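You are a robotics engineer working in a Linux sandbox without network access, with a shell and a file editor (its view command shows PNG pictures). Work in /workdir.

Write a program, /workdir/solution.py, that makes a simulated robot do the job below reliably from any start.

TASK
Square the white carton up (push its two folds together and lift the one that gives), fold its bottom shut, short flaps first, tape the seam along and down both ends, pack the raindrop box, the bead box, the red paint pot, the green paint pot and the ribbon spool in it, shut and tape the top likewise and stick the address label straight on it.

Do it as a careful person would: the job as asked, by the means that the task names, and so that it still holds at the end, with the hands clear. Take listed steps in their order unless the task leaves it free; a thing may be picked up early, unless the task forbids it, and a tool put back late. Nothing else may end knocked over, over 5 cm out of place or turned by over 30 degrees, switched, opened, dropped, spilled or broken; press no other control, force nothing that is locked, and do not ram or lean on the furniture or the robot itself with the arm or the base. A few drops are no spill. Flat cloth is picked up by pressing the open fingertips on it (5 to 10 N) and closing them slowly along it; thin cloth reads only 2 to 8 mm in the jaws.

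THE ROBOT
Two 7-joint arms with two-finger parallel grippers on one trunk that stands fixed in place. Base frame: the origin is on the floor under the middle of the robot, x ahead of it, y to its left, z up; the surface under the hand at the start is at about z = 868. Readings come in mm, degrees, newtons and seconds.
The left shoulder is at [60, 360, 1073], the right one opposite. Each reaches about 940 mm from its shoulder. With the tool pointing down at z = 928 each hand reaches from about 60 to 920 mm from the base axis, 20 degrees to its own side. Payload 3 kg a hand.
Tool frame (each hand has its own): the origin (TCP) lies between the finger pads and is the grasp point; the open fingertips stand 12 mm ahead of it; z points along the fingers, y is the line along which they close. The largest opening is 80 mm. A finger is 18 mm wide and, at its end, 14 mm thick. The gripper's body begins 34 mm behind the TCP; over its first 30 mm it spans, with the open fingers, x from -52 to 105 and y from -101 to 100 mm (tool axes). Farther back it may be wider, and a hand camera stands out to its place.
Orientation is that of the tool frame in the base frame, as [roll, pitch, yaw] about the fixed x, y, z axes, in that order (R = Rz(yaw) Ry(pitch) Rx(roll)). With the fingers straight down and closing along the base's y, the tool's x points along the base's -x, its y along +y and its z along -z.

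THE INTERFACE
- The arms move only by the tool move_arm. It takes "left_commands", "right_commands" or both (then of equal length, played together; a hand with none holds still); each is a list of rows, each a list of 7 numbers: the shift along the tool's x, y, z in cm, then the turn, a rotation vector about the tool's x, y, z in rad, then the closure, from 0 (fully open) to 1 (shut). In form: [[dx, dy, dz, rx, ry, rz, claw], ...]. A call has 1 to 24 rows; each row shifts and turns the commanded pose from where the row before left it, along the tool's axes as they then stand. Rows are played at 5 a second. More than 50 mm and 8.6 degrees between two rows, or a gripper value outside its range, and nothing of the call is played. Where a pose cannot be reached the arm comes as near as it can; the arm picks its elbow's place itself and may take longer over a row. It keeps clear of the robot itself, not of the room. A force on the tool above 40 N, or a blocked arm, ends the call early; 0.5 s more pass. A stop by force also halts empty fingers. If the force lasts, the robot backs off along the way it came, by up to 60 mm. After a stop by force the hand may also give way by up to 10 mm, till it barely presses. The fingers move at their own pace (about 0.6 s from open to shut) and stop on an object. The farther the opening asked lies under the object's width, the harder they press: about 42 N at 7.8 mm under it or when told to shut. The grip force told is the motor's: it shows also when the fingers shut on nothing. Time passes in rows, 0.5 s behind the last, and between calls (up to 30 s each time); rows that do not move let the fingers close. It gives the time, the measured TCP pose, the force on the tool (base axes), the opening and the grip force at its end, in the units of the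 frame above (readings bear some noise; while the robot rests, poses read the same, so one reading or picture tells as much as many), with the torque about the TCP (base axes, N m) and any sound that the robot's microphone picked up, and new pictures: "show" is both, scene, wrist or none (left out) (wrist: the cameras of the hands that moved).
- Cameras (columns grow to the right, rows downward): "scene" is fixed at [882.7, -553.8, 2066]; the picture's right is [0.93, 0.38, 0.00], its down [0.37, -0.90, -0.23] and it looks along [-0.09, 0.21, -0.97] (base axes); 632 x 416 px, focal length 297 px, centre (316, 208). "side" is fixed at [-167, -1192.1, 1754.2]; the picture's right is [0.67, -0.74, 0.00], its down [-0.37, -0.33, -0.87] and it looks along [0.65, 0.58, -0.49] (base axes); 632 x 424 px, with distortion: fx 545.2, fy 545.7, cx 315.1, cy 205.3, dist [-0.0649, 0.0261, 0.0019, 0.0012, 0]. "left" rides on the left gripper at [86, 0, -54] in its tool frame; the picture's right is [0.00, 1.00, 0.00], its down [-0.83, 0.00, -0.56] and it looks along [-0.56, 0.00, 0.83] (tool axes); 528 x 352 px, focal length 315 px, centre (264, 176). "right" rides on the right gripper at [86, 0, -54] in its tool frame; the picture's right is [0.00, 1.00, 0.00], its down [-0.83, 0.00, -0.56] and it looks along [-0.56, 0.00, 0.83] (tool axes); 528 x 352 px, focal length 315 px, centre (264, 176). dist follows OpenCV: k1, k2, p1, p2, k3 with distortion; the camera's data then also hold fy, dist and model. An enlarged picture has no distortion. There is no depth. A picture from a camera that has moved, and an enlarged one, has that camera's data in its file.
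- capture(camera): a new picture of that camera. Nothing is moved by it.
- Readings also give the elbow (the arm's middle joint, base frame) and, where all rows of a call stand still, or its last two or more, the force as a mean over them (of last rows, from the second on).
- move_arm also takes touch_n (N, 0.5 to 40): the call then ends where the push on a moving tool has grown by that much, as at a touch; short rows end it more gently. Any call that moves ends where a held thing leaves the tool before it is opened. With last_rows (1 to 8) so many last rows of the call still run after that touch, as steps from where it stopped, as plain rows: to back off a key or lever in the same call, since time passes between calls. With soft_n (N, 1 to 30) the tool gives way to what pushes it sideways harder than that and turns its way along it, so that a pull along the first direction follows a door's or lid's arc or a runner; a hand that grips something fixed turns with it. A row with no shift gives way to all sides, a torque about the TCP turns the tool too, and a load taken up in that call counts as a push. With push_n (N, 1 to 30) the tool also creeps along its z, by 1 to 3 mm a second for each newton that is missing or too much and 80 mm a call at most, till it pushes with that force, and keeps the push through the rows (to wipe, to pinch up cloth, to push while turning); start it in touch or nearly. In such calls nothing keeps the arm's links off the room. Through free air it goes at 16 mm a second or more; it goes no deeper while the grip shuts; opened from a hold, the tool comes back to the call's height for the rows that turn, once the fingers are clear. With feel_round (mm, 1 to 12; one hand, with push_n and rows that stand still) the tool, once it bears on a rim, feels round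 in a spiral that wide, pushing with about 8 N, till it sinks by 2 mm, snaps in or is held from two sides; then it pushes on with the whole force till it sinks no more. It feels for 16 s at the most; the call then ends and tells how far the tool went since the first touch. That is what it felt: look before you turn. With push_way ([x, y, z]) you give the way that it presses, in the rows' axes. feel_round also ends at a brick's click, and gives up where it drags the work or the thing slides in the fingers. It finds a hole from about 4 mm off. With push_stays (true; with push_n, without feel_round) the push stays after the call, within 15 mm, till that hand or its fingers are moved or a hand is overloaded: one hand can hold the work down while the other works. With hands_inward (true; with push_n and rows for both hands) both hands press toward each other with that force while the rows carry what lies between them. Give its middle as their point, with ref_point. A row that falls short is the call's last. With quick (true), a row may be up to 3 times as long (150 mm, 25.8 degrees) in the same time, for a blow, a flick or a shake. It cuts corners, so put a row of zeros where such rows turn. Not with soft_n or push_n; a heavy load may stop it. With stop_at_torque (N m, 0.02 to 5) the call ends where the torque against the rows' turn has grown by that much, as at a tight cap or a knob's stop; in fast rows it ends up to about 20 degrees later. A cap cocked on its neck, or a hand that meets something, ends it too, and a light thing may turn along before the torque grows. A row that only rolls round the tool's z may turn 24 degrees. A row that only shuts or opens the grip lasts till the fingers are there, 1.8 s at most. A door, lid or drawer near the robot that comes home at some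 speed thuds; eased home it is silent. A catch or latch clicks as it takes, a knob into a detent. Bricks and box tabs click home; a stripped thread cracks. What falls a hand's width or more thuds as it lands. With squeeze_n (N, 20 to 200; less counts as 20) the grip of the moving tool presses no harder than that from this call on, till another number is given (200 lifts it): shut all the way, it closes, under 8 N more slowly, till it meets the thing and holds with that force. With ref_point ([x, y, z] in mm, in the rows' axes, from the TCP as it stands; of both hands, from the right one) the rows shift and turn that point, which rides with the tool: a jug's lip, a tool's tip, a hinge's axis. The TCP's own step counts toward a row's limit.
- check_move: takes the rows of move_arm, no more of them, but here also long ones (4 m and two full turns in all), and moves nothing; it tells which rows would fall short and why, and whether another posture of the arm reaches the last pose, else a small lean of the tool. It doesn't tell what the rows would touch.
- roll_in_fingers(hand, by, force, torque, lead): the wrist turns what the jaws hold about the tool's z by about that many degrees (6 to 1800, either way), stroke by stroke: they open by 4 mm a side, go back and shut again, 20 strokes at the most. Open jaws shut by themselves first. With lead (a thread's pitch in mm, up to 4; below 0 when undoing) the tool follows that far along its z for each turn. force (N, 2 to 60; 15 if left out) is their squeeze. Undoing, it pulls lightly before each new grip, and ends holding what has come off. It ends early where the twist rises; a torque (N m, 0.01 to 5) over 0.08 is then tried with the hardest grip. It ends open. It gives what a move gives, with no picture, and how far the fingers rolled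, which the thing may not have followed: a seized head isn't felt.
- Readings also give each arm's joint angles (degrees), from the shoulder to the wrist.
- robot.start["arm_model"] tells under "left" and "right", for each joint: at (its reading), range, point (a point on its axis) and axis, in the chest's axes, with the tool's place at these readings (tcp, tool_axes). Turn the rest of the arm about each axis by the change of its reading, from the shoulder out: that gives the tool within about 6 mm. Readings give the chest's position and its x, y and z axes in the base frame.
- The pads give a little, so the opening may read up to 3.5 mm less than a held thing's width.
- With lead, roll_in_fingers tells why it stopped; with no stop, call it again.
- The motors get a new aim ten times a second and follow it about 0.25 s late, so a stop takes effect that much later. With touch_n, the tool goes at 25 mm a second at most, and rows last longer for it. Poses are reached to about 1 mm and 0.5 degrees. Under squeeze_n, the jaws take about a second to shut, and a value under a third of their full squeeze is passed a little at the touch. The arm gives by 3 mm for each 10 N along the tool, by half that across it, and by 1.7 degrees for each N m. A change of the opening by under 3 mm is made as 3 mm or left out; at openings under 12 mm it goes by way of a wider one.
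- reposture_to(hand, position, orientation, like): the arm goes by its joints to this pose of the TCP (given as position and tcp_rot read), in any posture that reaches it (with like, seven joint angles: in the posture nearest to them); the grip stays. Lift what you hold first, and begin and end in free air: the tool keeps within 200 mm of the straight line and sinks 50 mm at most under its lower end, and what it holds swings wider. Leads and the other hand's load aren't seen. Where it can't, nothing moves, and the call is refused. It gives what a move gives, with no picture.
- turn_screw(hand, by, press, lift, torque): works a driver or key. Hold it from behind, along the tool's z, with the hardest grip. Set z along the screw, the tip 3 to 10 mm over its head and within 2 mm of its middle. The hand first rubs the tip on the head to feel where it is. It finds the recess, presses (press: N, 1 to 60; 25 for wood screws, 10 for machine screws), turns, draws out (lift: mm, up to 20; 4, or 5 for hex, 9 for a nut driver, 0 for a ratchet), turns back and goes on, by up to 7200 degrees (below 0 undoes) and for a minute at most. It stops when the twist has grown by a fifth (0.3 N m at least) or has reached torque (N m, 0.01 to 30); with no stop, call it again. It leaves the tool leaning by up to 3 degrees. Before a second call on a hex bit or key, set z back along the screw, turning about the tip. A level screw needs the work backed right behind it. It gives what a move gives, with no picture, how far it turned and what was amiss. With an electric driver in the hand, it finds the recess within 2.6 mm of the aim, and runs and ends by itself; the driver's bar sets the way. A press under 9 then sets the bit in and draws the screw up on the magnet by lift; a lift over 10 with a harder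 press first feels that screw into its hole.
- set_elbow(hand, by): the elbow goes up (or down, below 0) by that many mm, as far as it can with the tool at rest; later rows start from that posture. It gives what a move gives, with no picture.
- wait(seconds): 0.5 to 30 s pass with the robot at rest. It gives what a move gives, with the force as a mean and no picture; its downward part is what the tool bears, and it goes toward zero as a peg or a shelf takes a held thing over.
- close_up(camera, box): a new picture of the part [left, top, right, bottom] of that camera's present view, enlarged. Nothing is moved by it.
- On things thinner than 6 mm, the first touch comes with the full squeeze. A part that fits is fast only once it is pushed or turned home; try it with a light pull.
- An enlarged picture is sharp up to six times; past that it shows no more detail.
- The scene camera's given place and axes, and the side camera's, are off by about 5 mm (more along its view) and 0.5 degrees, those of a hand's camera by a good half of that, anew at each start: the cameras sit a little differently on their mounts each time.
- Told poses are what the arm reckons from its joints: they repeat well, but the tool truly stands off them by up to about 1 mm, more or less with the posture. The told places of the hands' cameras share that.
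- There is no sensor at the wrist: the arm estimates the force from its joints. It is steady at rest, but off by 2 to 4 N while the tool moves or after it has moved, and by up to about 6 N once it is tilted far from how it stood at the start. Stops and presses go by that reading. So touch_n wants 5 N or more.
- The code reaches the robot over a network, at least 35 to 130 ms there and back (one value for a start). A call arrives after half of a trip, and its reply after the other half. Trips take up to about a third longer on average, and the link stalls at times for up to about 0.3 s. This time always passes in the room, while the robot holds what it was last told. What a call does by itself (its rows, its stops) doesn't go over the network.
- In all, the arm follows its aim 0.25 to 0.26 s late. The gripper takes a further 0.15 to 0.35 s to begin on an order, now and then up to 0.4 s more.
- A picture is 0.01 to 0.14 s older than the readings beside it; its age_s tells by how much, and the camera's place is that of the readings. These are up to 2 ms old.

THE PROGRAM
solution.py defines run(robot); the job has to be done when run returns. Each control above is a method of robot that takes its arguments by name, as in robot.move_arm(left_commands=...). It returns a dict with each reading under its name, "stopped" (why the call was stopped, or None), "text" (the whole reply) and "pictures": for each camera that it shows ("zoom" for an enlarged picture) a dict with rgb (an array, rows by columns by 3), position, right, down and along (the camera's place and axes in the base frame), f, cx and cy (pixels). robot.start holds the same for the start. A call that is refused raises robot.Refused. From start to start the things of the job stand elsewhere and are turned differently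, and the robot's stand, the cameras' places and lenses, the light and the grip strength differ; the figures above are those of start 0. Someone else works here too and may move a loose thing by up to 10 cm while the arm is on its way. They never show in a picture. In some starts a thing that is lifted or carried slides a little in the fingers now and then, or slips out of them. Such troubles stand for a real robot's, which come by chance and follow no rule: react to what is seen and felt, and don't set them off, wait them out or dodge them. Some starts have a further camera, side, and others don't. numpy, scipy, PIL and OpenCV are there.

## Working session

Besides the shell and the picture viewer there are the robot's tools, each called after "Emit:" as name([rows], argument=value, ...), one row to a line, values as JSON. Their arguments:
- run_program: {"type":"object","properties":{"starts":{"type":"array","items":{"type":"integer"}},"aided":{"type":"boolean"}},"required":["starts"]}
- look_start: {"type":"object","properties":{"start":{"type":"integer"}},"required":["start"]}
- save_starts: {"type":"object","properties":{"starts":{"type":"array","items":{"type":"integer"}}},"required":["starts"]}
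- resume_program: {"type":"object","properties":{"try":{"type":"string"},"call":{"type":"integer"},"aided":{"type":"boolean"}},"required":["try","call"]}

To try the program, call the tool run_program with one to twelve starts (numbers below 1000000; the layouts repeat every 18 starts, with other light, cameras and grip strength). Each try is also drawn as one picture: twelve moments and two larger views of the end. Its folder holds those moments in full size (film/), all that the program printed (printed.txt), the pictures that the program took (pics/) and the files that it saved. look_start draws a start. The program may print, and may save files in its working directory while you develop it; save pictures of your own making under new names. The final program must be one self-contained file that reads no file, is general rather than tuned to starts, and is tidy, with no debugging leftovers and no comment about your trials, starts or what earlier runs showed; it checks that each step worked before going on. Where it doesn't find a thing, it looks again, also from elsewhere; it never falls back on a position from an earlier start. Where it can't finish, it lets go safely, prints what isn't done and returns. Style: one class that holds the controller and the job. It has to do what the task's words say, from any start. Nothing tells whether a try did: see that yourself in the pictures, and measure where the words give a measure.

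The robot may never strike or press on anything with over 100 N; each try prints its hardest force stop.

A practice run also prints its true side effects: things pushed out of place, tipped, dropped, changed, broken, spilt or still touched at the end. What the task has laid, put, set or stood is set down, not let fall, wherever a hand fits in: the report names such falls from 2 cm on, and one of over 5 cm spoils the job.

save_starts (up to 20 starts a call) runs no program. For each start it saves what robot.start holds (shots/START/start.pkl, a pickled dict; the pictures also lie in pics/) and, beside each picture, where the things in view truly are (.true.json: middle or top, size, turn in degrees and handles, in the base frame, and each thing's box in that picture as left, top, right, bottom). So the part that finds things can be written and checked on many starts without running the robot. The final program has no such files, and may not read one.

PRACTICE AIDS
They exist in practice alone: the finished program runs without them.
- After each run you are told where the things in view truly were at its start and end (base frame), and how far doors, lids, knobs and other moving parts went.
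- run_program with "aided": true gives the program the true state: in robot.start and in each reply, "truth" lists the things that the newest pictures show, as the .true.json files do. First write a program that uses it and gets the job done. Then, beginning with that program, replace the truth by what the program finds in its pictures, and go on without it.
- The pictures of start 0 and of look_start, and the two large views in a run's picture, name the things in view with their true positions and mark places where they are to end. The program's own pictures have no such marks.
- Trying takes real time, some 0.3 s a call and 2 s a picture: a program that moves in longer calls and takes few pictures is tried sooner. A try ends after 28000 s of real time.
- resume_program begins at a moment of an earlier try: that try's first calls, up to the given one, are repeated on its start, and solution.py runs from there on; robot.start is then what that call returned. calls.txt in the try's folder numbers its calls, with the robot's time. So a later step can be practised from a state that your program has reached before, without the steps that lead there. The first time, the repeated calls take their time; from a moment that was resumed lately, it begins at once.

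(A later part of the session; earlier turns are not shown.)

```bash
cd /workdir/dev; cat job2.py
```

```text
    # ------------------------------------------------------ turning and packing

    def turn_over(self):
        """Pinches the carton by its long walls and rolls it onto its taped bottom."""
        middle, yaw = self.carton
        across = turn(Z, yaw) @ Y
        high = vec(min(middle[0], 560), middle[1], BENCH + 265)
        self.pinch_half = HALF_WIDE + 70
        for roll, tilt in ((-90, 0), (-180, -35)):
            self.carry(high, yaw, roll, tilt, mm=40)
        self.pinch_half = HALF_WIDE + 25
        held = middle + (TOP_UPTURNED + 2 - TURN_PINCH) * Z
        self.carry(held + 60 * Z, yaw, -180, -35)
        self.pinch_half = HALF_WIDE + 4
        self.carry(held, yaw, -180, -35)
        if not self.squeeze(across, 10, 16):
            raise Stuck("the carton was not felt between the hands")
        self.pinch_half = self.pinch_middle()[1] - 9 * sincos(35)[0]
        self.carry(held + 40 * Z, yaw, -180, -35, mm=12)
        for roll, tilt in ((-180, -35), (-180, 0), (-90, 0), (0, 0), (0, 40)):
            self.carry(high, yaw, roll, tilt)
        self.carry(middle + (TURN_PINCH + 60) * Z, yaw, 0, 40)
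        self.carry(middle + (TURN_PINCH + 8) * Z, yaw, 0, 40, mm=12)
        self.lower_pinched(across)
        self.top, self.flaps = TOP_UPRIGHT, OPEN
        self.shift(left=40 * across + 140 * Z, right=-40 * across + 140 * Z)

    def put_in(self, name):
        """Takes a thing into the carton; where the way in is blocked, back to where it lay."""
        (x, y), yaw, under = PACKED[name][:3]
        _, lay, lay_yaw, span = self.take(name, ("left",), OVER_FLAPS, packing=True)
        height = lay[2] - BENCH
        p = self.at(x, y, FLOOR + under + height - self.top)
        if (self.move(mm=30, left=self.swing("left", vec(p[0], p[1], OVER_FLAPS), self.carton[1] + yaw))
                and self.move(options={"touch_n": 12}, left=[(p + 14 * Z,)])):
            self.set_down("left", p, span)
            if name == "bead box":
                z = FLOOR + height + 2 - self.top
                self.must(mm=8, left=[(self.at(x, 18, z),)] + [(None, None, 0)] * 4
                          + [(self.at(x, 42, z),), (self.at(x, 38, z),)] + [(None, None, span + 10)] * 4)
        elif self.holds("left", span):
            self.rise("left", OVER_FLAPS)
            self.must(mm=30, left=self.swing("left", self.in_reach("left", vec(*lay[:2], OVER_FLAPS)), lay_yaw))
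            self.set_down("left", lay, span)
        else:
            self.things[name] = vec(*self.aim["left"][0][:2], BENCH), 0

    def pack(self, name):
        for _ in range(4):
            self.attempt(lambda: self.put_in(name))
            self.rise("left", OVER_FLAPS)
            if self.lies_inside(name):
                del self.things[name]
                return
            self.place_carton(self.packing, OPEN)
        raise Stuck(f"could not get the {name} into the carton")

    # --------------------------------------------------------------- labelling

    def clear_feeder(self):
        """Slides the shut carton out of the low way that the hand takes to the label."""
        lane = outline(*self.label, -245, 0, -30, 30), outline(*self.label, -165, 0, -60, 115)
        others = self.feeder_outline(), outline(*self.gun, -155, 160, -65, 65)

        def body(p):
            return outline(p, self.carton[1], -HALF_LONG, HALF_LONG, -HALF_WIDE, HALF_WIDE)

        def worth(step):
            start, goal = self.carton[0], self.carton[0] + step
            return min(min(gap(body(goal), part) for part in lane) - 12,
                       min(gap(body(start + k * step), other) for k in (0.3, 0.6, 1) for other in others) - 12,
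                       goal[0] - self.edge - 100, self.left_end - goal[1] - 230,
                       spare("left", goal + vec(48, LABEL_PLACE, 150)) - 5, 0) - norm(step) / 50

        for _ in range(3):
            middle, yaw = self.carton
            if min(gap(body(middle), part) for part in lane) > 0:
                return
            step = max((vec(x, y, 0) for x in range(-100, 61, 10) for y in range(-150, 401, 10)), key=worth)
            top = middle + (self.top + 2) * Z
            self.drag("left", top, yaw, top + step, yaw, 80)
            self.carton = middle + step, yaw
            self.find_carton()

    def peel_label(self):
        """Pinches the label's overhanging end and draws it off the feeder."""
        for _ in range(3):
            self.find_label()
            middle, yaw = self.label
            M = turn(Z, yaw)

            def at(x, z, opening=None, slope=38):
                return middle + M @ vec(x - 60, 0, z), M @ frame(turn(Y, slope) @ X, Y), opening

            self.must(left=self.swing("left", at(-90, 170)[0], yaw - 90, 40) + [at(-80, 120, slope=60), at(-50, 40)])
            self.must(mm=6, left=[at(-20, 2), at(4, 4), at(8, 19, 30), at(11, 24, 14)] + [(None, None, 0)] * 5)
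            self.must(mm=8, left=[at(16, 42), at(26, 70), at(30, 100), at(10, 140)])
            self.must(left=[at(-70, 170)] * 3)
            if share([self.view("left")], "paper", self.label_shape((middle[0], middle[1], yaw))) < 0.3:
                return
            self.must(left=[at(-90, 170, 40, 90)])
        raise Stuck("could not peel the label off")

    def stick_label(self):
        """Lays the label lengthwise on the left flap, far end first, and presses it down all over."""
        s, c = sincos(45)

        def crease_at(x, z):
            """The stiff piece in the jaws ends there."""
            return self.at(x - 41 * c, LABEL_PLACE, z + 2 + 41 * s, frame(turn(Y, 45) @ X, Y))

        self.must(left=[crease_at(20, 110)])
        self.must(mm=6, left=[crease_at(20, 76)] + [crease_at(58 - 80 * sincos(a)[1], 80 * sincos(a)[0])
                                                   for a in (55, 40, 30, 20, 10, 4)])
        if self.feel("left", -Z, 5, 14) is None:
            raise Stuck("the label did not meet the carton")
        self.jaws("left", 12)
        self.shift(mm=5, left=turn(Z, self.carton[1]) @ vec(-40, 0, 14))
        self.must(left=[self.at(-50, LABEL_PLACE, 70, down(-90)), self.at(48, LABEL_PLACE, 50, down(), 54)])
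        for opening in (54, 0):
            self.must(left=[self.at(48, LABEL_PLACE, 12, down(), opening, back=TIP)] * 4)
            self.must(mm=5, left=[self.at(48, LABEL_PLACE, 5, down(), back=TIP)])
            gone = self.feel("left", -Z, 12, 14)
            if gone is None:
                raise Stuck("the label was not felt")
            self.must(mm=8, left=[self.at(x, LABEL_PLACE, z, down(), back=TIP) for x in (48, 24, 0, -24, -48)
                                  for z in (10, 5 - gone, 5 - gone, 5 - gone, 10)])
        self.shift(left=100 * Z)

    def put_label_on(self):
        self.clear_feeder()
        self.peel_label()
        self.stick_label()
        self.find_carton()
        if not self.label_shows():
            raise Stuck("the label is not seen on the carton")

    # ----------------------------------------------------------------- the job

    def work(self):
        steps = [("square the carton up", self.survey, self.choose_places, self.erect),
                 ("fold its bottom shut", self.fold_shut),
                 ("tape its bottom", self.tape),
                 ("turn it over", self.turn_over, lambda: self.place_carton(self.packing, OPEN)),
                 *((f"pack the {name}", lambda name=name: self.pack(name)) for name in THINGS),
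                 ("fold its top shut", self.fold_shut),
                 ("tape its top", self.tape),
                 ("stick the label on", self.put_label_on)]
        while steps and self.attempt(*steps[0][1:]):
            del steps[0]
        if steps:
            self.attempt(self.withdraw)
            print("Not done:", "; ".join(step[0] for step in steps))
        else:
            print("The carton is packed, taped and labelled.")
```

```bash
cd /workdir/dev; sed -n 262,310p job.py; cat see.py
```

```text
            raise Stuck("the squared carton was not felt between the hands")

    def squeeze(self, across, newtons, limit):
        """Brings the hands together till they press with that force."""
        def push():
            return (self.force("left") - self.force("right")) @ across / 2

        before, gone = push(), 0
        while gone < limit:
            missing = newtons - (push() - before)
            if missing <= 0:
                return True
            step = float(np.clip(missing * 0.16, 0.5, 2))
            self.shift(left=-across * step, right=across * step)
            gone += step
        return False

    def carry(self, middle, yaw, roll, tilt=0, mm=25):
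        """Moves what is pinched between the hands; at roll 0 their cameras are on top."""
        half = self.pinch_half
        ways = {}
        for hand in HANDS:
            R = turn(Z, yaw) @ turn(Y, roll) @ frame(-SIDE[hand] * Y, Z) @ turn(Y, -tilt)
            tip = middle + turn(Z, yaw) @ Y * SIDE[hand] * (half + 9 * abs(sincos(tilt)[0]))
            ways[hand] = [(tip - TIP * R[:, 2], R)]
        self.must(mm=mm, deg=6, **ways)

    def pinch_middle(self):
        tips = [self.aim[hand][0] + TIP * self.aim[hand][1][:, 2] for hand in HANDS]
        return (tips[0] + tips[1]) / 2, norm(tips[0] - tips[1]) / 2

    def lower_pinched(self, across):
        """Sets what is pinched down on the bench and draws the hands back."""
        before = self.force("left")[2] + self.force("right")[2]
        for _ in range(14):
            self.shift(left=-1.5 * Z, right=-1.5 * Z)
            if self.force("left")[2] + self.force("right")[2] - before > 5:
                break
        self.pinch_half = None
        self.shift(mm=3, left=9 * across, right=-9 * across)
        self.shift(left=50 * across + 30 * Z, right=-50 * across + 30 * Z)

    def stand_up(self):
        """Stands the tube on its top flaps, and bends it past square once so that it stays."""
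        middle, self.pinch_half = self.pinch_middle()
        goal = vec(self.edge + 120, self.station[0][1], BENCH)
        held = goal + vec(PINCH - HALF_WIDE, 0, 146 + 9)
        self.carry(vec(middle[0], middle[1], held[2] + 110), self.flat[1], -90)
        self.carry(held + 110 * Z, 0, 0)

    # ------------------------------------------------------------------ seeing

    def view(self, hand):
        """A picture from that hand's camera; its colours are logarithms, balanced on the bench's wood."""
        shot = self.robot.capture(camera=hand)["pictures"][hand]
        rgb = cv2.GaussianBlur(shot["rgb"].astype(np.float32), (0, 0), 0.8) + 4
        hsv = cv2.cvtColor(rgb / 255, cv2.COLOR_RGB2HSV)
        wood = (abs(hsv[..., 0] - 37) < 12) & (abs(hsv[..., 1] - 0.48) < 0.17)
        if wood.mean() > 0.12:
            self.wood[hand] = np.median(rgb[wood & (hsv[..., 2] >= np.median(hsv[wood, 2]))], axis=0)
        logs = np.log(rgb / self.wood[hand] * vec(1.26, 1, 0.66)).astype(np.float32)
        tool, free = self.pose(hand)[1], np.ones(wood.shape, np.float32)
        free[FINGER_ROW:] = 0
        return SimpleNamespace(
            hand=hand, tool=tool, eye=vec(*shot["position"]) + tool @ self.mount[hand],
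            axes=np.array([shot["right"], shot["down"], shot["along"]]), focus=shot["f"],
            centre=vec(shot["cx"], shot["cy"]) - 0.5, free=free,
            red=logs[..., 0] - logs[..., 1], blue=logs[..., 2] - logs[..., 1],
            light=np.log(rgb.max(axis=2) / self.wood[hand][0]).astype(np.float32))

    def mount_offset(self, hand, views):
        """How far the camera sits from where it is taken to be, by the open fingers' black pads."""
        view = views[-1]
        dark = np.max([each.light for each in views], axis=0) < -1
        dark[:FINGER_ROW - 10] = False
        labels, count = ndimage.label(ndimage.binary_opening(dark, np.ones((5, 5))))
        pads = sorted((np.argwhere(labels == k + 1) for k in range(count)), key=len)[-2:]
        if len(pads) < 2:
            return np.zeros(3)
        first, second = sorted(pads, key=lambda pad: pad[0, 1])
        a, b = first[:, 1].max() + 0.5, second[:, 1].min() - 0.5
        pixel = vec((a + b) / 2, (first[0, 0] + second[0, 0]) / 2 - 0.5)
        seen = vec(*(pixel - view.centre), view.focus) * 2 * PAD_CORNER[1] / max(b - a, 1)
        offset = PAD_CORNER * vec(1, 0, 1) - view.tool.T @ view.axes.T @ seen - CAMERA
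        return offset - self.mount[hand] if norm(offset) < 25 else np.zeros(3)

    def peak(self, views, colours, height, size, region):
        """The place in the region (x0, x1, y0, y1) where a patch of that size has most of the colours."""
        xs, ys = np.arange(region[0], region[1], 3.0), np.arange(region[2], region[3], 3.0)
        grid = np.stack(np.meshgrid(xs, ys, [BENCH + height], indexing="ij"), axis=-1)[:, :, 0]
        seen = sum(sample(view, view.free, grid) for view in views)
        plan = 1
        for rank, colour in enumerate(colours):
            amount = sum(sample(view, shade(view, colour), grid) for view in views) / np.maximum(seen, 1)
            amount = cv2.GaussianBlur(amount, (0, 0), size / 9, borderType=cv2.BORDER_CONSTANT)
            plan = plan * (np.minimum(amount, 0.25) + 0.05 if rank else amount)
        return grid[np.unravel_index(plan.argmax(), plan.shape)][:2]

    def see_edge(self, views):
        """x of the bench's front edge; its face reaches 30 mm down."""
        xs = np.arange(300.0, 700, 2)
        grid = np.stack(np.meshgrid(xs, np.arange(-600.0, 300, 6), [BENCH - 30], indexing="ij"), axis=-1)[:, :, 0]
        seen = sum(sample(view, view.free, grid) for view in views).sum(axis=1)
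        top = sum(sample(view, np.maximum(shade(view, "wood"), shade(view, "paper")), grid) for view in views)
        return float(xs[np.cumsum((top.sum(axis=1) - 0.6 * seen)[::-1])[::-1].argmax()])

    def see_left_end(self, views):
        ys = np.arange(0.0, 560, 3)
        grid = np.stack(np.meshgrid(np.arange(180.0, 430, 6) + self.edge, ys, [BENCH]), axis=-1)[:, :, 0]
        brown = sum(sample(view, shade(view, "brown") - 0.45 * view.free, grid) for view in views)
        return float(ys[np.cumsum(brown.sum(axis=1)[::-1])[::-1].argmax()])

    def flat_shape(self, p):
        return [block(p, p[2], FLAT, BENCH + 3, BENCH + 10)]

    def gun_shape(self, p):
        """Its red hub and handle."""
        return [drum(p[:2] + (turn(Z, p[2]) @ GUN_ROLL)[:2], 36, BENCH + 53, BENCH + 54),
                block(p, p[2], (-152, -23, -25, -5), BENCH + 16, BENCH + 43)]

    def label_shape(self, p):
        return [block(p, p[2], LABEL, BENCH + LABEL_HEIGHT, BENCH + LABEL_HEIGHT)]

    def carton_shape(self, p):
        """After x, y, yaw and skew come the angles of the flaps that stand up: long ones first."""
        M = turn(Z, p[2]) @ np.column_stack([X, turn(Z, p[3]) @ Y, Z])
        solids = [block(0 * Z, 0, (-HALF_LONG, HALF_LONG, -HALF_WIDE, HALF_WIDE), -self.top, 0)]
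        for out, angle in zip((Y, -Y, X, -X), p[4:]):
            s, c = sincos(angle)
            reach, half = (LONG_HINGE, 114) if out[1] else (SHORT_HINGE, 98)
            solids.append(np.array([out * (reach - s * up + c * thick) + Z * (c * up + s * thick - 4 * abs(out[0]))
                                    + vec(-out[1], out[0], 0) * along
                                    for up in (0, FLAP) for thick in (-1.8, 1.8) for along in (-half, half)]))
        return [solid @ M.T + (p[0], p[1], BENCH + self.top) for solid in solids]

    def see_flat(self, views):
        x, y = self.peak(views, ["white"], 10, 300, (self.edge, self.edge + 340, -800, 200))
        p = fit(views, {"white": 2}, self.flat_shape,
                [(x, y + dy, yaw) for dy in (40, 100, 160) for yaw in (-15, 0, 15)], (25, 25, 6))
        return (vec(p[0], p[1], BENCH), p[2]) if share(views, "white", self.flat_shape(p)) > 0.85 else None

    def see_gun(self, views):
        def by_hub(p):
            return vec(*(p[:2] - (turn(Z, p[2]) @ GUN_ROLL)[:2]), p[2])

        x, y = self.peak(views, ["red"], 53, 70, (self.edge, self.edge + 400, -950, -300))
        p = by_hub(fit(views, {"red": 2}, lambda p: self.gun_shape(by_hub(p)),
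                       [(x, y, yaw) for yaw in range(-90, 91, 4)], (8, 8, 3)))
        return (vec(p[0], p[1], BENCH + 29), p[2]) if share(views, "red", self.gun_shape(p)) > 0.7 else None

    def see_label(self, views):
        """The white sheet on the dark feeder."""
        x, y = self.peak(views, ["dark"], 45, 150, (self.edge + 150, self.edge + 500, -300, 350))
        z = BENCH + LABEL_HEIGHT
        rough = fit(views, {"dark": 2, "white": 1}, lambda p: [block(p, p[2], FEEDER, BENCH, z)],
                    [(x + dx, y + dy, yaw) for dx in range(-60, 61, 20) for dy in (-30, 0, 30) for yaw in (-30, 0, 30)],
                    (15, 15, 10))
        p = fit(views, {"paper": 2}, self.label_shape,
                [(rough[0], rough[1], wrap(rough[2] + by, 90)) for by in range(-30, 31, 10)], (10, 10, 6))
        found = share(views, "paper", self.label_shape(p)) > 0.65 and norm(rough[:2] - p[:2]) < 45
        return (vec(p[0], p[1], z), p[2]) if found else None

    def see_thing(self, name, views, region, base=0):
        """By its colour; its white sticker hardly counts, and a pot has the colour on its lid alone."""
        width, length, height, is_round = THINGS[name]
        bottom, top, count = BENCH + base, BENCH + base + height, 2 if is_round else 3

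        def shape(p):
            if is_round:
                return [drum(p, width / 2, top - 10 if "pot" in name else bottom, top)]
            return [block(p, p[2], (-length / 2, length / 2, -width / 2, width / 2), bottom, top)]

        x, y = self.peak(views, [COLOURS[name], "white"], base + height - 8, length, region)
        guesses = [(x + dx, y + dy, yaw)[:count] for dx in (-10, 0, 10) for dy in (-10, 0, 10)
                   for yaw in ([0] if is_round else range(-90, 90, 20))]
        p = fit(views, {COLOURS[name]: 2, "white": 1.1}, shape, guesses, (5, 5, 10)[:count])
        found = share(views, COLOURS[name], shape(p)) > 0.25
        return (vec(p[0], p[1], BENCH), 0 if is_round else p[2]) if found else None

    def see_carton(self, views):
        """Near where it was: its place, its skew and the angles of its flaps."""
        (x, y, _), yaw = self.carton
        guesses = [(x + dx, y + dy, yaw + by, 0) for dx in (-80, -40, 0, 40, 80) for dy in (-80, -40, 0, 40, 80)
                   for by in (-15, 0, 15)]
        p = fit(views, {"white": 2}, lambda p: self.carton_shape([*p, *self.flaps]), guesses, (15, 15, 6, 6))
        p = vec(*p, *self.flaps)
        if self.flaps == AJAR:
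            p = fit(views, {"white": 2}, self.carton_shape, [(*p[:4], *pair) for pair in itertools.product((-15, 47, 88), repeat=2)], (4, 4, 2, 2, 6, 6))
        self.views = views
        found = share(views, "white", self.carton_shape(p)) > 0.7
        return ((vec(p[0], p[1], BENCH), p[2]), p[3], p[4:]) if found else None

    def stayed(self, place, shape, colour, *hands):
        """Whether a thing still lies under the hands that are about to take it."""
        views, before = [self.view(hand) for hand in hands], vec(*place[0][:2], place[1])
        p = fit(views, {colour: 2}, shape, [before], (8, 8, 3))
        return share(views, colour, shape(p)) > 0.6 and (abs(p - before) < (16, 12, 5)).all()

    def patch(self, xs, ys, zs):
        """A block in the carton's frame."""
        return [np.array([self.at(*corner) for corner in itertools.product(xs, ys, zs)])]

    def tape_shows(self):
        """All along the seam, and on the near end, which the right hand's camera faces."""
        pieces = [self.patch((x, x + 50), (-10, 10), (2,)) for x in (-100, -50, 0, 50)]
        return (all(share(self.views, "tape", piece) > 0.7 for piece in pieces)
                and share(self.views[1:], "tape", self.patch((-HALF_LONG,), (-10, 10), (-40, -20))) > 0.5)

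    def label_shows(self):
        """Its print makes the flap's light uneven."""
        grid = np.array([[self.at(x, LABEL_PLACE + y, 2) for x in range(-50, 51, 2)] for y in range(-20, 40, 2)])
        return all(sample(view, view.light, grid).std() > 0.04 for view in self.views)

    def lies_inside(self, name):
        """Looks down into the open carton for a thing's colour."""
        view, = self.look(self.at(0, 0, 0), 5, 310, left=azimuth("left", self.carton[0]))
        return cover([view], [shade(view, COLOURS[name])], self.patch((-110, 110), (-95, 95), (-self.top, -40)))[0] > 150

    # ----------------------------------------------------------------- looking

    def look(self, target, pitch, distance, **azimuths):
        """Views of a point by the named hands, looking along their azimuths, `pitch` off the vertical."""
        ways = {}
        for hand, way in azimuths.items():
            M, (s, c) = turn(Z, way), sincos(pitch)
            R = M @ turn(Y, CAMERA_PITCH - pitch - 8) @ down()
            p = (target[hand] if isinstance(target, dict) else target) - distance * M @ vec(s, 0, -c) - R @ CAMERA
            ways[hand] = self.swing(hand, p, way, 80)[:-1] + [(p, R, 80)] * 3
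        self.move(**ways)
        return [self.view(hand) for hand in azimuths]

    def search(self, what, see, target, pitch, distance, **azimuths):
        """Looks at where a thing was, then from farther off and from other sides."""
        both = HANDS if len(azimuths) > 1 else ()
        for farther, aside in ((0, 0), (120, 0), (120, 20), (120, -20)):
            self.park(*both)
            views = self.look(target, pitch, distance + farther,
                              **{hand: way + aside for hand, way in azimuths.items()})
            self.park(*both)
            found = see(views)
            if found:
                return found
        raise Stuck(f"could not find the {what}")

    def survey(self):
        """Finds the bench's edge and everything on it, and where the cameras sit on the hands."""
        self.park(*HANDS)
        views = []
        for aside in (0, 170, -170):
            for x, y, pitch, distance, way in ((500, 0, 24, 480, 0), (700, 0, 44, 590, 0), (560, 130, 24, 500, 20)):
                targets = {"left": vec(x, 60 + y + aside, BENCH), "right": vec(x, -480 + y + aside, BENCH)}
                views += self.look(targets, pitch, distance, left=way, right=way)
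            for hand in HANDS:
                own = [view for view in views if view.hand == hand]
                offset = self.mount_offset(hand, own)
                self.mount[hand] = self.mount[hand] + offset
                for view in own:
                    view.eye += view.tool @ offset
            self.edge = self.see_edge(views)
            self.left_end = self.see_left_end(views)
            self.flat, self.gun, self.label = self.see_flat(views), self.see_gun(views), self.see_label(views)
            region = (self.edge, self.edge + 450, -330, self.left_end)
            self.things = {name: self.see_thing(name, views, region) for name in THINGS}
            places = {"carton": self.flat, "tape gun": self.gun, "label": self.label, **self.things}
            missing = [name for name, place in places.items() if place is None]
            if not missing:
                return
        raise Stuck("could not find the " + ", the ".join(missing))

    def find_flat(self):
        middle = self.flat[0] + turn(Z, self.flat[1]) @ vec(0, -100, 0)
        self.flat = self.search("flat carton", self.see_flat, middle, 34, 480, left=-50, right=45)

    def find_carton(self):
        """Tells the angles of its flaps."""
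        for _ in range(3):
            before = self.carton[0]
            self.carton, self.skew, angles = self.search(
                "carton", self.see_carton, before + 60 * Z, 42, 500, left=-50, right=50)
            if norm(self.carton[0] - before) < 40:
                break
        return angles

    def find_gun(self):
        for _ in range(3):
            before, yaw = self.gun
            self.gun = self.search("tape gun", self.see_gun, before - turn(Z, yaw) @ X * 30, 22, 310, right=yaw)
            if norm(self.gun[0] - before) < 25:
                return

    def find_label(self):
        self.label = self.search("label", self.see_label, self.label[0], 42, 340, left=azimuth("left", self.label[0]))

    def around(self, name, reach):
        x, y, _ = self.things[name][0]
        return x - reach, x + reach, y - reach, y + reach

    def find_thing(self, name, hand):
        middle = self.things[name][0]
        self.things[name] = self.search(name, lambda views: self.see_thing(name, views, self.around(name, 220)),
                                        middle, 30, 420, **{hand: azimuth(hand, middle)})
```

```bash
cd /workdir/dev; cat aid.py stages.py b.py w3.py sub.py; cat T S G
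```

```text
import pickle, base64, os, traceback
from PIL import Image
np.set_printoptions(precision=1,suppress=True,linewidth=170)
_log=open('log.txt','w')
def log(*a): print(*a,file=_log,flush=True)
EDGES=[510,425,432,435,385,372,375,488,385,470,437,452,520,490,385,485,430,430]
LABELS=[(858,50),(765,21),(763,29),(816,-88),(754,-50),(730,12),(749,120),(808,100),(708,-50),(871,-29),(753,78),(808,100),(870,48),(808,150),(786,-31),(772,88),(805,-76),(758,150)]
class Tap:
    def __init__(s,robot,owner): s.r=robot; s.o=owner; s.start=robot.start; s.Refused=robot.Refused
    def __getattr__(s,name):
        f=getattr(s.r,name)
        def g(**k):
            r=f(**k); s.o.note(name,r,k); return r
        return g
class Dev(Packer):
    def __init__(s,robot):
        s.truth={}; s.time=robot.start.get('time_s',0); s.n=0
        for t in robot.start.get('truth') or []: s.truth[t['name']]=t
        super().__init__(Tap(robot,s))
    def note(s,name,r,k):
        for t in r.get('truth') or []:
            n=t['name']; o=s.truth.get(n); s.truth[n]=t
            if o and 'centre' in t and ('white carton' not in n or n=='white carton'):
                c=vec(*t['centre']); d=c-o['centre']; near={h:norm(vec(*r.get(h+'_position',s.reply[h+'_position']))-c) for h in HANDS}
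                if norm(d)>7 and (n!='white carton' and min(near.values())>90 or min(near.values())>260 and abs(d[2])<50) and (n not in THINGS or n in s.things) and n!='address label': log('NOTE moved',n,d,'to',c,'tilt',t.get('tilt'),'hands',np.array(list(near.values())).astype(int))
        s.time=r.get('time_s',s.time); s.last=r
        if name not in('move_arm','reposture_to'): return
        who=[f.name for f in traceback.extract_stack() if f.name not in('g','note','move','must','shift','run','work','<module>','_run_code','_run_module_code','run_path','_run_module_as_main','<lambda>')][-2:]
        o=f"{r['time_s']:.0f} {'.'.join(who)}"
        for h in HANDS:
            if h+'_commands' in k or k.get('hand')==h:
                q=vec(*r[h+'_joint angles']); m=np.minimum(q-vec(-164,-99,-164,6,-164,-33,-209),vec(164,99,164,174,164,179,119)-q)
                o+=f" {h[0].upper()}{np.round(r[h+'_position']).astype(int)} F{np.round(r[h+'_ft_force']).astype(int)} w{r[h+'_gripper_width']:.0f}"+(f' q{m.argmin()+1}!{m.min():.0f}' if m.min()<8 else '')
                if name=='reposture_to': o+=f' q{q.astype(int)}'
        if r.get('heard'): o+=' heard='+r['heard']
        if r.get('stopped'): o+=' STOP '+str(r['stopped'])[:80]
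        for l in r['text'].split('\n'):
            if 'short by' in l: o+=' SHORT '+l[l.find('(row'):][:90]
        log(o+' |'+s.ptxt())
    def ptxt(s):
        o=''
        for n,t in s.truth.items():
            if n=='white carton': o=f" C{np.array(t['centre']).astype(int)} y{t['yaw']:.0f} t{t['tilt']}"+o
            elif 'now' in t and abs(t['now'])>2.5 and n.split()[2:] not in(['back','wall'],['right','wall']): o+=' '+''.join(w[0] for w in n.split()[2:4])+f"{t['now']:.0f}"
        return o
    def snap(s,name,p=None,mm=600,cam='side'):
        if cam not in s.cams: return
        c=s.cams[cam]; H,W=c['shape']
        p=s.at(0,0,0) if p is None else p; d=p-c['position']; z=d@c['along']
        u=c['cx']+c['f']*(d@c['right'])/z; v=c['cy']+c['f']*(d@c['down'])/z; w=min(mm/2*c['f']/z,H*.74)
        u=np.clip(u,w,W-w); v=np.clip(v,w/1.5,H-w/1.5)
        r=s.robot.close_up(camera=cam,box=[int(u-w),int(v-w/1.5),int(u+w),int(v+w/1.5)])
        Image.fromarray(r['pictures']['zoom']['rgb']).save(f'a{s.time:04.0f}_{name}.png')
    def refresh(s):
        for c in s.cams: s.robot.capture(camera=c)
    def checkpoint(s,name):
        st={k:v for k,v in s.__dict__.items() if k not in('robot','reply','last','fresh','views','lastview')}
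        pickle.dump(st,open(f'state_{name}.pkl','wb')); log(f'== {name} t={s.time}')
    def tr(s,kind):
        T=s.truth; M=lambda y:turn(Z,y)
        if kind in THINGS: t=T[kind]; return vec(*t['centre']),t['yaw']+90,(.01 if THINGS[kind][3] else 180)
        if kind=='gun': t=T['red tape gun']; return vec(*t['centre']),t['yaw'],360
        if kind=='label': t=T['address label']; return vec(*t['centre']),t['yaw']+90,360
        if kind=='flat': t=T['white carton left wall']; yaw=T['white carton inside']['yaw']+90; return vec(*T['white carton inside']['top'])+M(yaw)@X*40,yaw,360
        if kind=='carton':
            W={n:s.fresh.get('white carton'+n) for n in('',' back wall',' left wall',' right wall')}; c=s.carton[0]; o=[]
            for n,t in W.items():
                if t and 'yaw' in t:
                    long=n in('',' back wall'); yaw=t['yaw']+(0 if long else 90); yaw=s.carton[1]+wrap(yaw-s.carton[1],180); q=vec(*t['centre']); d=M(yaw)@(Y if long else X)
                    o.append([*(q-d*np.sign(d@(q-c))*(101.7 if long else 116.7)),yaw])
            o=np.mean(o,0); return o[:3],o[3],180
    def view(s,hand):
        v=super().view(hand); v.rgb=s.last['pictures'][hand]['rgb']; v.shot={k:x for k,x in s.last['pictures'][hand].items()}; v.truth=s.last.get('truth'); v.wood=s.wood[hand]; s.lastview=v; return v
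    def rec(s,kind,views,found,args=()):
        try:
            s.fresh={t['name']:t for v in views for t in v.truth}; c,yaw,per=s.tr(kind)
            e=None if found is None else (*(found[0]-c)[:2],wrap(found[1]-yaw,per))
        except Exception as x: c=yaw=None; e=None if found is None else 'no truth '+repr(x)[:40]+str([n[13:] for n in s.fresh if 'carton' in n] if kind=='carton' else '')[:80]
        log('SEE',kind,len(views),np.array(e) if isinstance(e,tuple) else e,None if found is None else (found[0][:2],round(float(found[1]),1)))
        s.dump(kind,views,args,(c,yaw)); return found
    def see_flat(s,v): return s.rec('flat',v,super().see_flat(v))
    def see_gun(s,v): return s.rec('gun',v,super().see_gun(v))
    def see_label(s,v): return s.rec('label',v,super().see_label(v))
    def see_carton(s,v):
        r=super().see_carton(v); s.rec('carton',v,r and r[0],(s.flaps,))
        if r: log('SKEW',round(r[1],1),r[2],s.ptxt())
        return r
    def see_thing(s,n,v,*a): return s.rec(n,v,super().see_thing(n,v,*a),a)
    def stayed(s,place,shape,colour,*hands):
        V=[s.view(h) for h in hands]; b=vec(*place[0][:2],place[1]); q=fit(V,{colour:2},shape,[b],(8,8,3)); s.dump('stayed',V,(place,colour)); sh=share(V,colour,shape(q))
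        r=sh>.6 and (abs(q-b)<(16,12,5)).all(); log('STAYED' if r else 'NOTE not stayed',colour,q-b,round(sh,2)); return r
    def tape_shows(s):
        r=super().tape_shows(); s.dump('tape',s.views,()); s.snap('taped',None,450)
        if not r: log('NOTE tape does not show')
        return r
    def lies_inside(s,n):
        r=super().lies_inside(n); v=s.lastview; s.dump('packed',[v],(n,)); t=s.truth.get(n)
        if t: log('PACKED' if r else 'NOTE not inside',n,turn(Z,-s.carton[1])@(vec(*t['centre'])-s.carton[0]),t['yaw'],t.get('tilt'))
        return r
    def attempt(s,*steps):
        try:
            for f in steps: f()
        except (Stuck,s.robot.Refused) as e:
            log('NOTE setback',e); s.snap('setback',s.aim['right'][0]*.5+s.aim['left'][0]*.5-100*Z,800); return False
        return True
    def dump(s,kind,views,args,true=(None,None)):
        s.nv=getattr(s,'nv',0)+1
        pickle.dump(dict(kind=kind,views=[dict(hand=v.hand,shot=v.shot,tool=v.tool,wood=v.wood) for v in views],args=args,true=true,state={k:s.__dict__[k] for k in('edge','top','carton','mount','things','gun','label')}),open(f'v{s.nv:03d}_{kind.replace(" ","")}.pkl','wb'))
def run(robot):
    s=KIND(robot); names=[n for n,_ in STAGES]; first=0
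    s.cams={k:{**{a:(np.array(b) if isinstance(b,list) else b) for a,b in p.items() if a!='rgb'},'shape':p['rgb'].shape[:2]} for k,p in robot.start.get('pictures',{}).items() if k in('scene','side')}
    if STATE:
        s.__dict__.update(pickle.loads(base64.b64decode(STATE))); first=names.index(FROM if FROM!="end" else s.next); s.reply=robot.wait(seconds=.5); s.refresh()
    for name,f in STAGES[first:]:
        s.checkpoint(name)
        try: f(s)
        except (Stuck,robot.Refused) as e:
            log('STUCK',name,e); print('STUCK',name,e); s.snap('stuck',s.aim['right'][0],800); return
        s.next=(names+[None])[names.index(name)+1]
        if name==UNTIL: break
    s.checkpoint('end')
def _plan(s): s.survey(); s.choose_places(); log('edge',s.edge,s.left_end,'station',s.station,'square',s.squaring[0],'pack',s.packing[0],'mount',s.mount)
def _pack(s):
    for n in THINGS: s.pack(n)
def _label(s):
    s.put_label_on(); s.dump('labelled',s.views,()); s.snap('label',None,450)
    t=s.truth.get('address label')
    if t: log('label',round(t['yaw']-s.carton[1]+90,1),t['tilt'],t['foot_top_z'],turn(Z,-s.carton[1])@(vec(*t['centre'])-s.at(0,0,0)))
STAGES=[('plan',_plan),('erect',lambda s:s.erect()),('shut',lambda s:s.fold_shut()),('tape',lambda s:s.tape()),('flip',lambda s:s.turn_over()),('aside',lambda s:s.place_carton(s.packing,OPEN)),('pack',_pack),
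 ('shut2',lambda s:s.fold_shut()),('tape2',lambda s:s.tape()),('label',_label)]
# usage: b.py KIND UNTIL [run FROM]
import sys,glob,base64,pickle,os,py_compile
kind,until=sys.argv[1:3]; state=None; frm=None
if len(sys.argv)>3:
    run=sorted(glob.glob('/workdir/runs/*'))[-1] if sys.argv[3]=='-' else glob.glob(f'/workdir/runs/{sys.argv[3]}'+('' if '_' in sys.argv[3] else '*'))[0]; frm=sys.argv[4]
    raw=open(f'{run}/state_{frm}.pkl','rb').read(); state=base64.b64encode(raw).decode(); t=pickle.loads(raw)['time']
    n=[int(l.split()[0]) for l in open(run+'/calls.txt') if float(l.split()[1])<=t+.01][-1]; print('resume',os.path.basename(run),n)
src=''.join(open(f).read() for f in ('head.py','job.py','job2.py','see.py','aid.py','stages.py') if os.path.exists(f))
open('../solution.py','w').write(src+f'KIND={kind}\nUNTIL={until!r}\nFROM={frm!r}\nSTATE={state!r}\n'); py_compile.compile('../solution.py',doraise=True)
from ov import *
import json
EDGES=[510,425,432,435,385,372,375,488,385,470,437,452,520,490,385,485,430,430]
LEFT=[378,321,324,320,273,324,424,420,270,374,300,420,340,474,320,400,320,474]
def setup(k):
    T={}
    for f in glob.glob(f'/workdir/shots/{k}/pics/*.true.json'): T.update({x['name']:x for x in json.load(open(f))['things']})
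    p=Packer.__new__(Packer); p.edge=EDGES[k]; p.left_end=LEFT[k]; g=lambda n,o:(vec(*T[n]['centre']),wrap(T[n]['yaw']+o))
    p.label=g('address label',90); p.flat=g('white carton',90); p.gun=vec(p.edge+190,p.flat[0][1]-450,897),0; p.carton=None
    p.things={n:(g(n,90)[0]*vec(1,1,0)+BENCH*Z,g(n,90)[1]) for n in THINGS}; p.choose_places(); return p
if __name__=='__main__':
  for k in range(18):
    try: p=setup(k)
    except KeyError as e: print(k,e); continue
    p.carton=p.station[0]+vec(0,-4,0),p.station[1]+2; p.top=94; L=[]; p.drag=lambda h,a,y,b,*_:L.append(b-a); p.find_carton=lambda:0; p.clear_feeder()
    print(k,p.station[0][:2],p.label[0][:2],p.label[1],p.gun[0][:2],L)
def sub(f,a,b,n=1):
    s=open(f).read(); assert s.count(a)==n,(f,a[:60],s.count(a)); open(f,'w').write(s.replace(a,b))
#!/usr/bin/env python3
# brief of the last N runs (or of named ones): only large SEE errors, stops, results
import sys,glob,re,os
runs=sorted(glob.glob('/workdir/runs/*')); a=sys.argv[1:]
runs=runs[-int(a[0]):] if len(a[0])<3 else [r for r in runs if os.path.basename(r)[:3] in a]
for r in runs:
    print('##',os.path.basename(r)); stage=''; seen=set()
    for l in open(r+'/log.txt'):
        l=re.sub(r' +',' ',l.rstrip().replace('np.float64','').replace('array','')).replace('[ ','[').split('|')[0]
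        if l.startswith('=='): stage=l.split()[1]; continue
        if l.startswith('SEE'):
            m=re.search(r'\d \[([-\d. ]+)\]',l)
            if m:
                e=[abs(float(x)) for x in m.group(1).split()]
                if max(e[:2])<(12 if stage=='plan' else 6) and e[2]<(8 if stage=='plan' else 2.5): continue
            elif 'no truth' in l and 'gun' in l: continue
        elif not re.search('STOP|SHORT|STUCK|^whole False|^label|^NOTE',l) or 'search.look' in l and 'stretched' in l: continue
        key=re.sub(r'[-\d. ]+','',l)[:45]
        if key in seen and not l.startswith('SEE carton'): continue
        seen.add(key); print(stage,l[:150])
#!/bin/bash
# summary of runs: S [run] [pattern]
r=$(ls -d /workdir/runs/${1}* | tail -1); echo $r; sed 's/ \+/ /g;s/\[ /[/g;s/np.float64//g;s/array//g' $r/log.txt | grep -E "${2:-^SEE|STOP|SHORT|STUCK|^whole|^taken|^label|^edge}" | cut -d'|' -f1 | cut -c1-170
#!/usr/bin/env python3
# condensed log of a run: G [run] [from-stage] [to-stage]; repeated callers are folded to their last line
import sys,glob,re
a=sys.argv[1:]+[None]*3
run=sorted(glob.glob('/workdir/runs/*'))[-1] if a[0] in(None,'-') else glob.glob(f'/workdir/runs/{a[0]}'+('' if '_' in a[0] else '*'))[0]
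on=a[1] is None; L=[]
for l in open(run+'/log.txt'):
    l=re.sub(r' +',' ',l.rstrip()).replace('[ ','[')
    if l.startswith('== '):
        if l.split()[1]==a[1]: on=True
        if l.split()[1]==a[2]: on=False
    if on: L.append(l)
prev=None
for i,l in enumerate(L):
    w=l.split(); nxt=L[i+1].split() if i+1<len(L) else []
    if len(w)>1 and len(nxt)>1 and w[1]==nxt[1] and re.search('feel|squeeze|lower_pinched|park',w[1]) and not re.search('STOP|SHORT|heard',l): continue
    if '|' in l:
        h,t=l.split('|',1); l=h+('|'+t if t!=prev else ''); prev=t
    print(l[:200])
```

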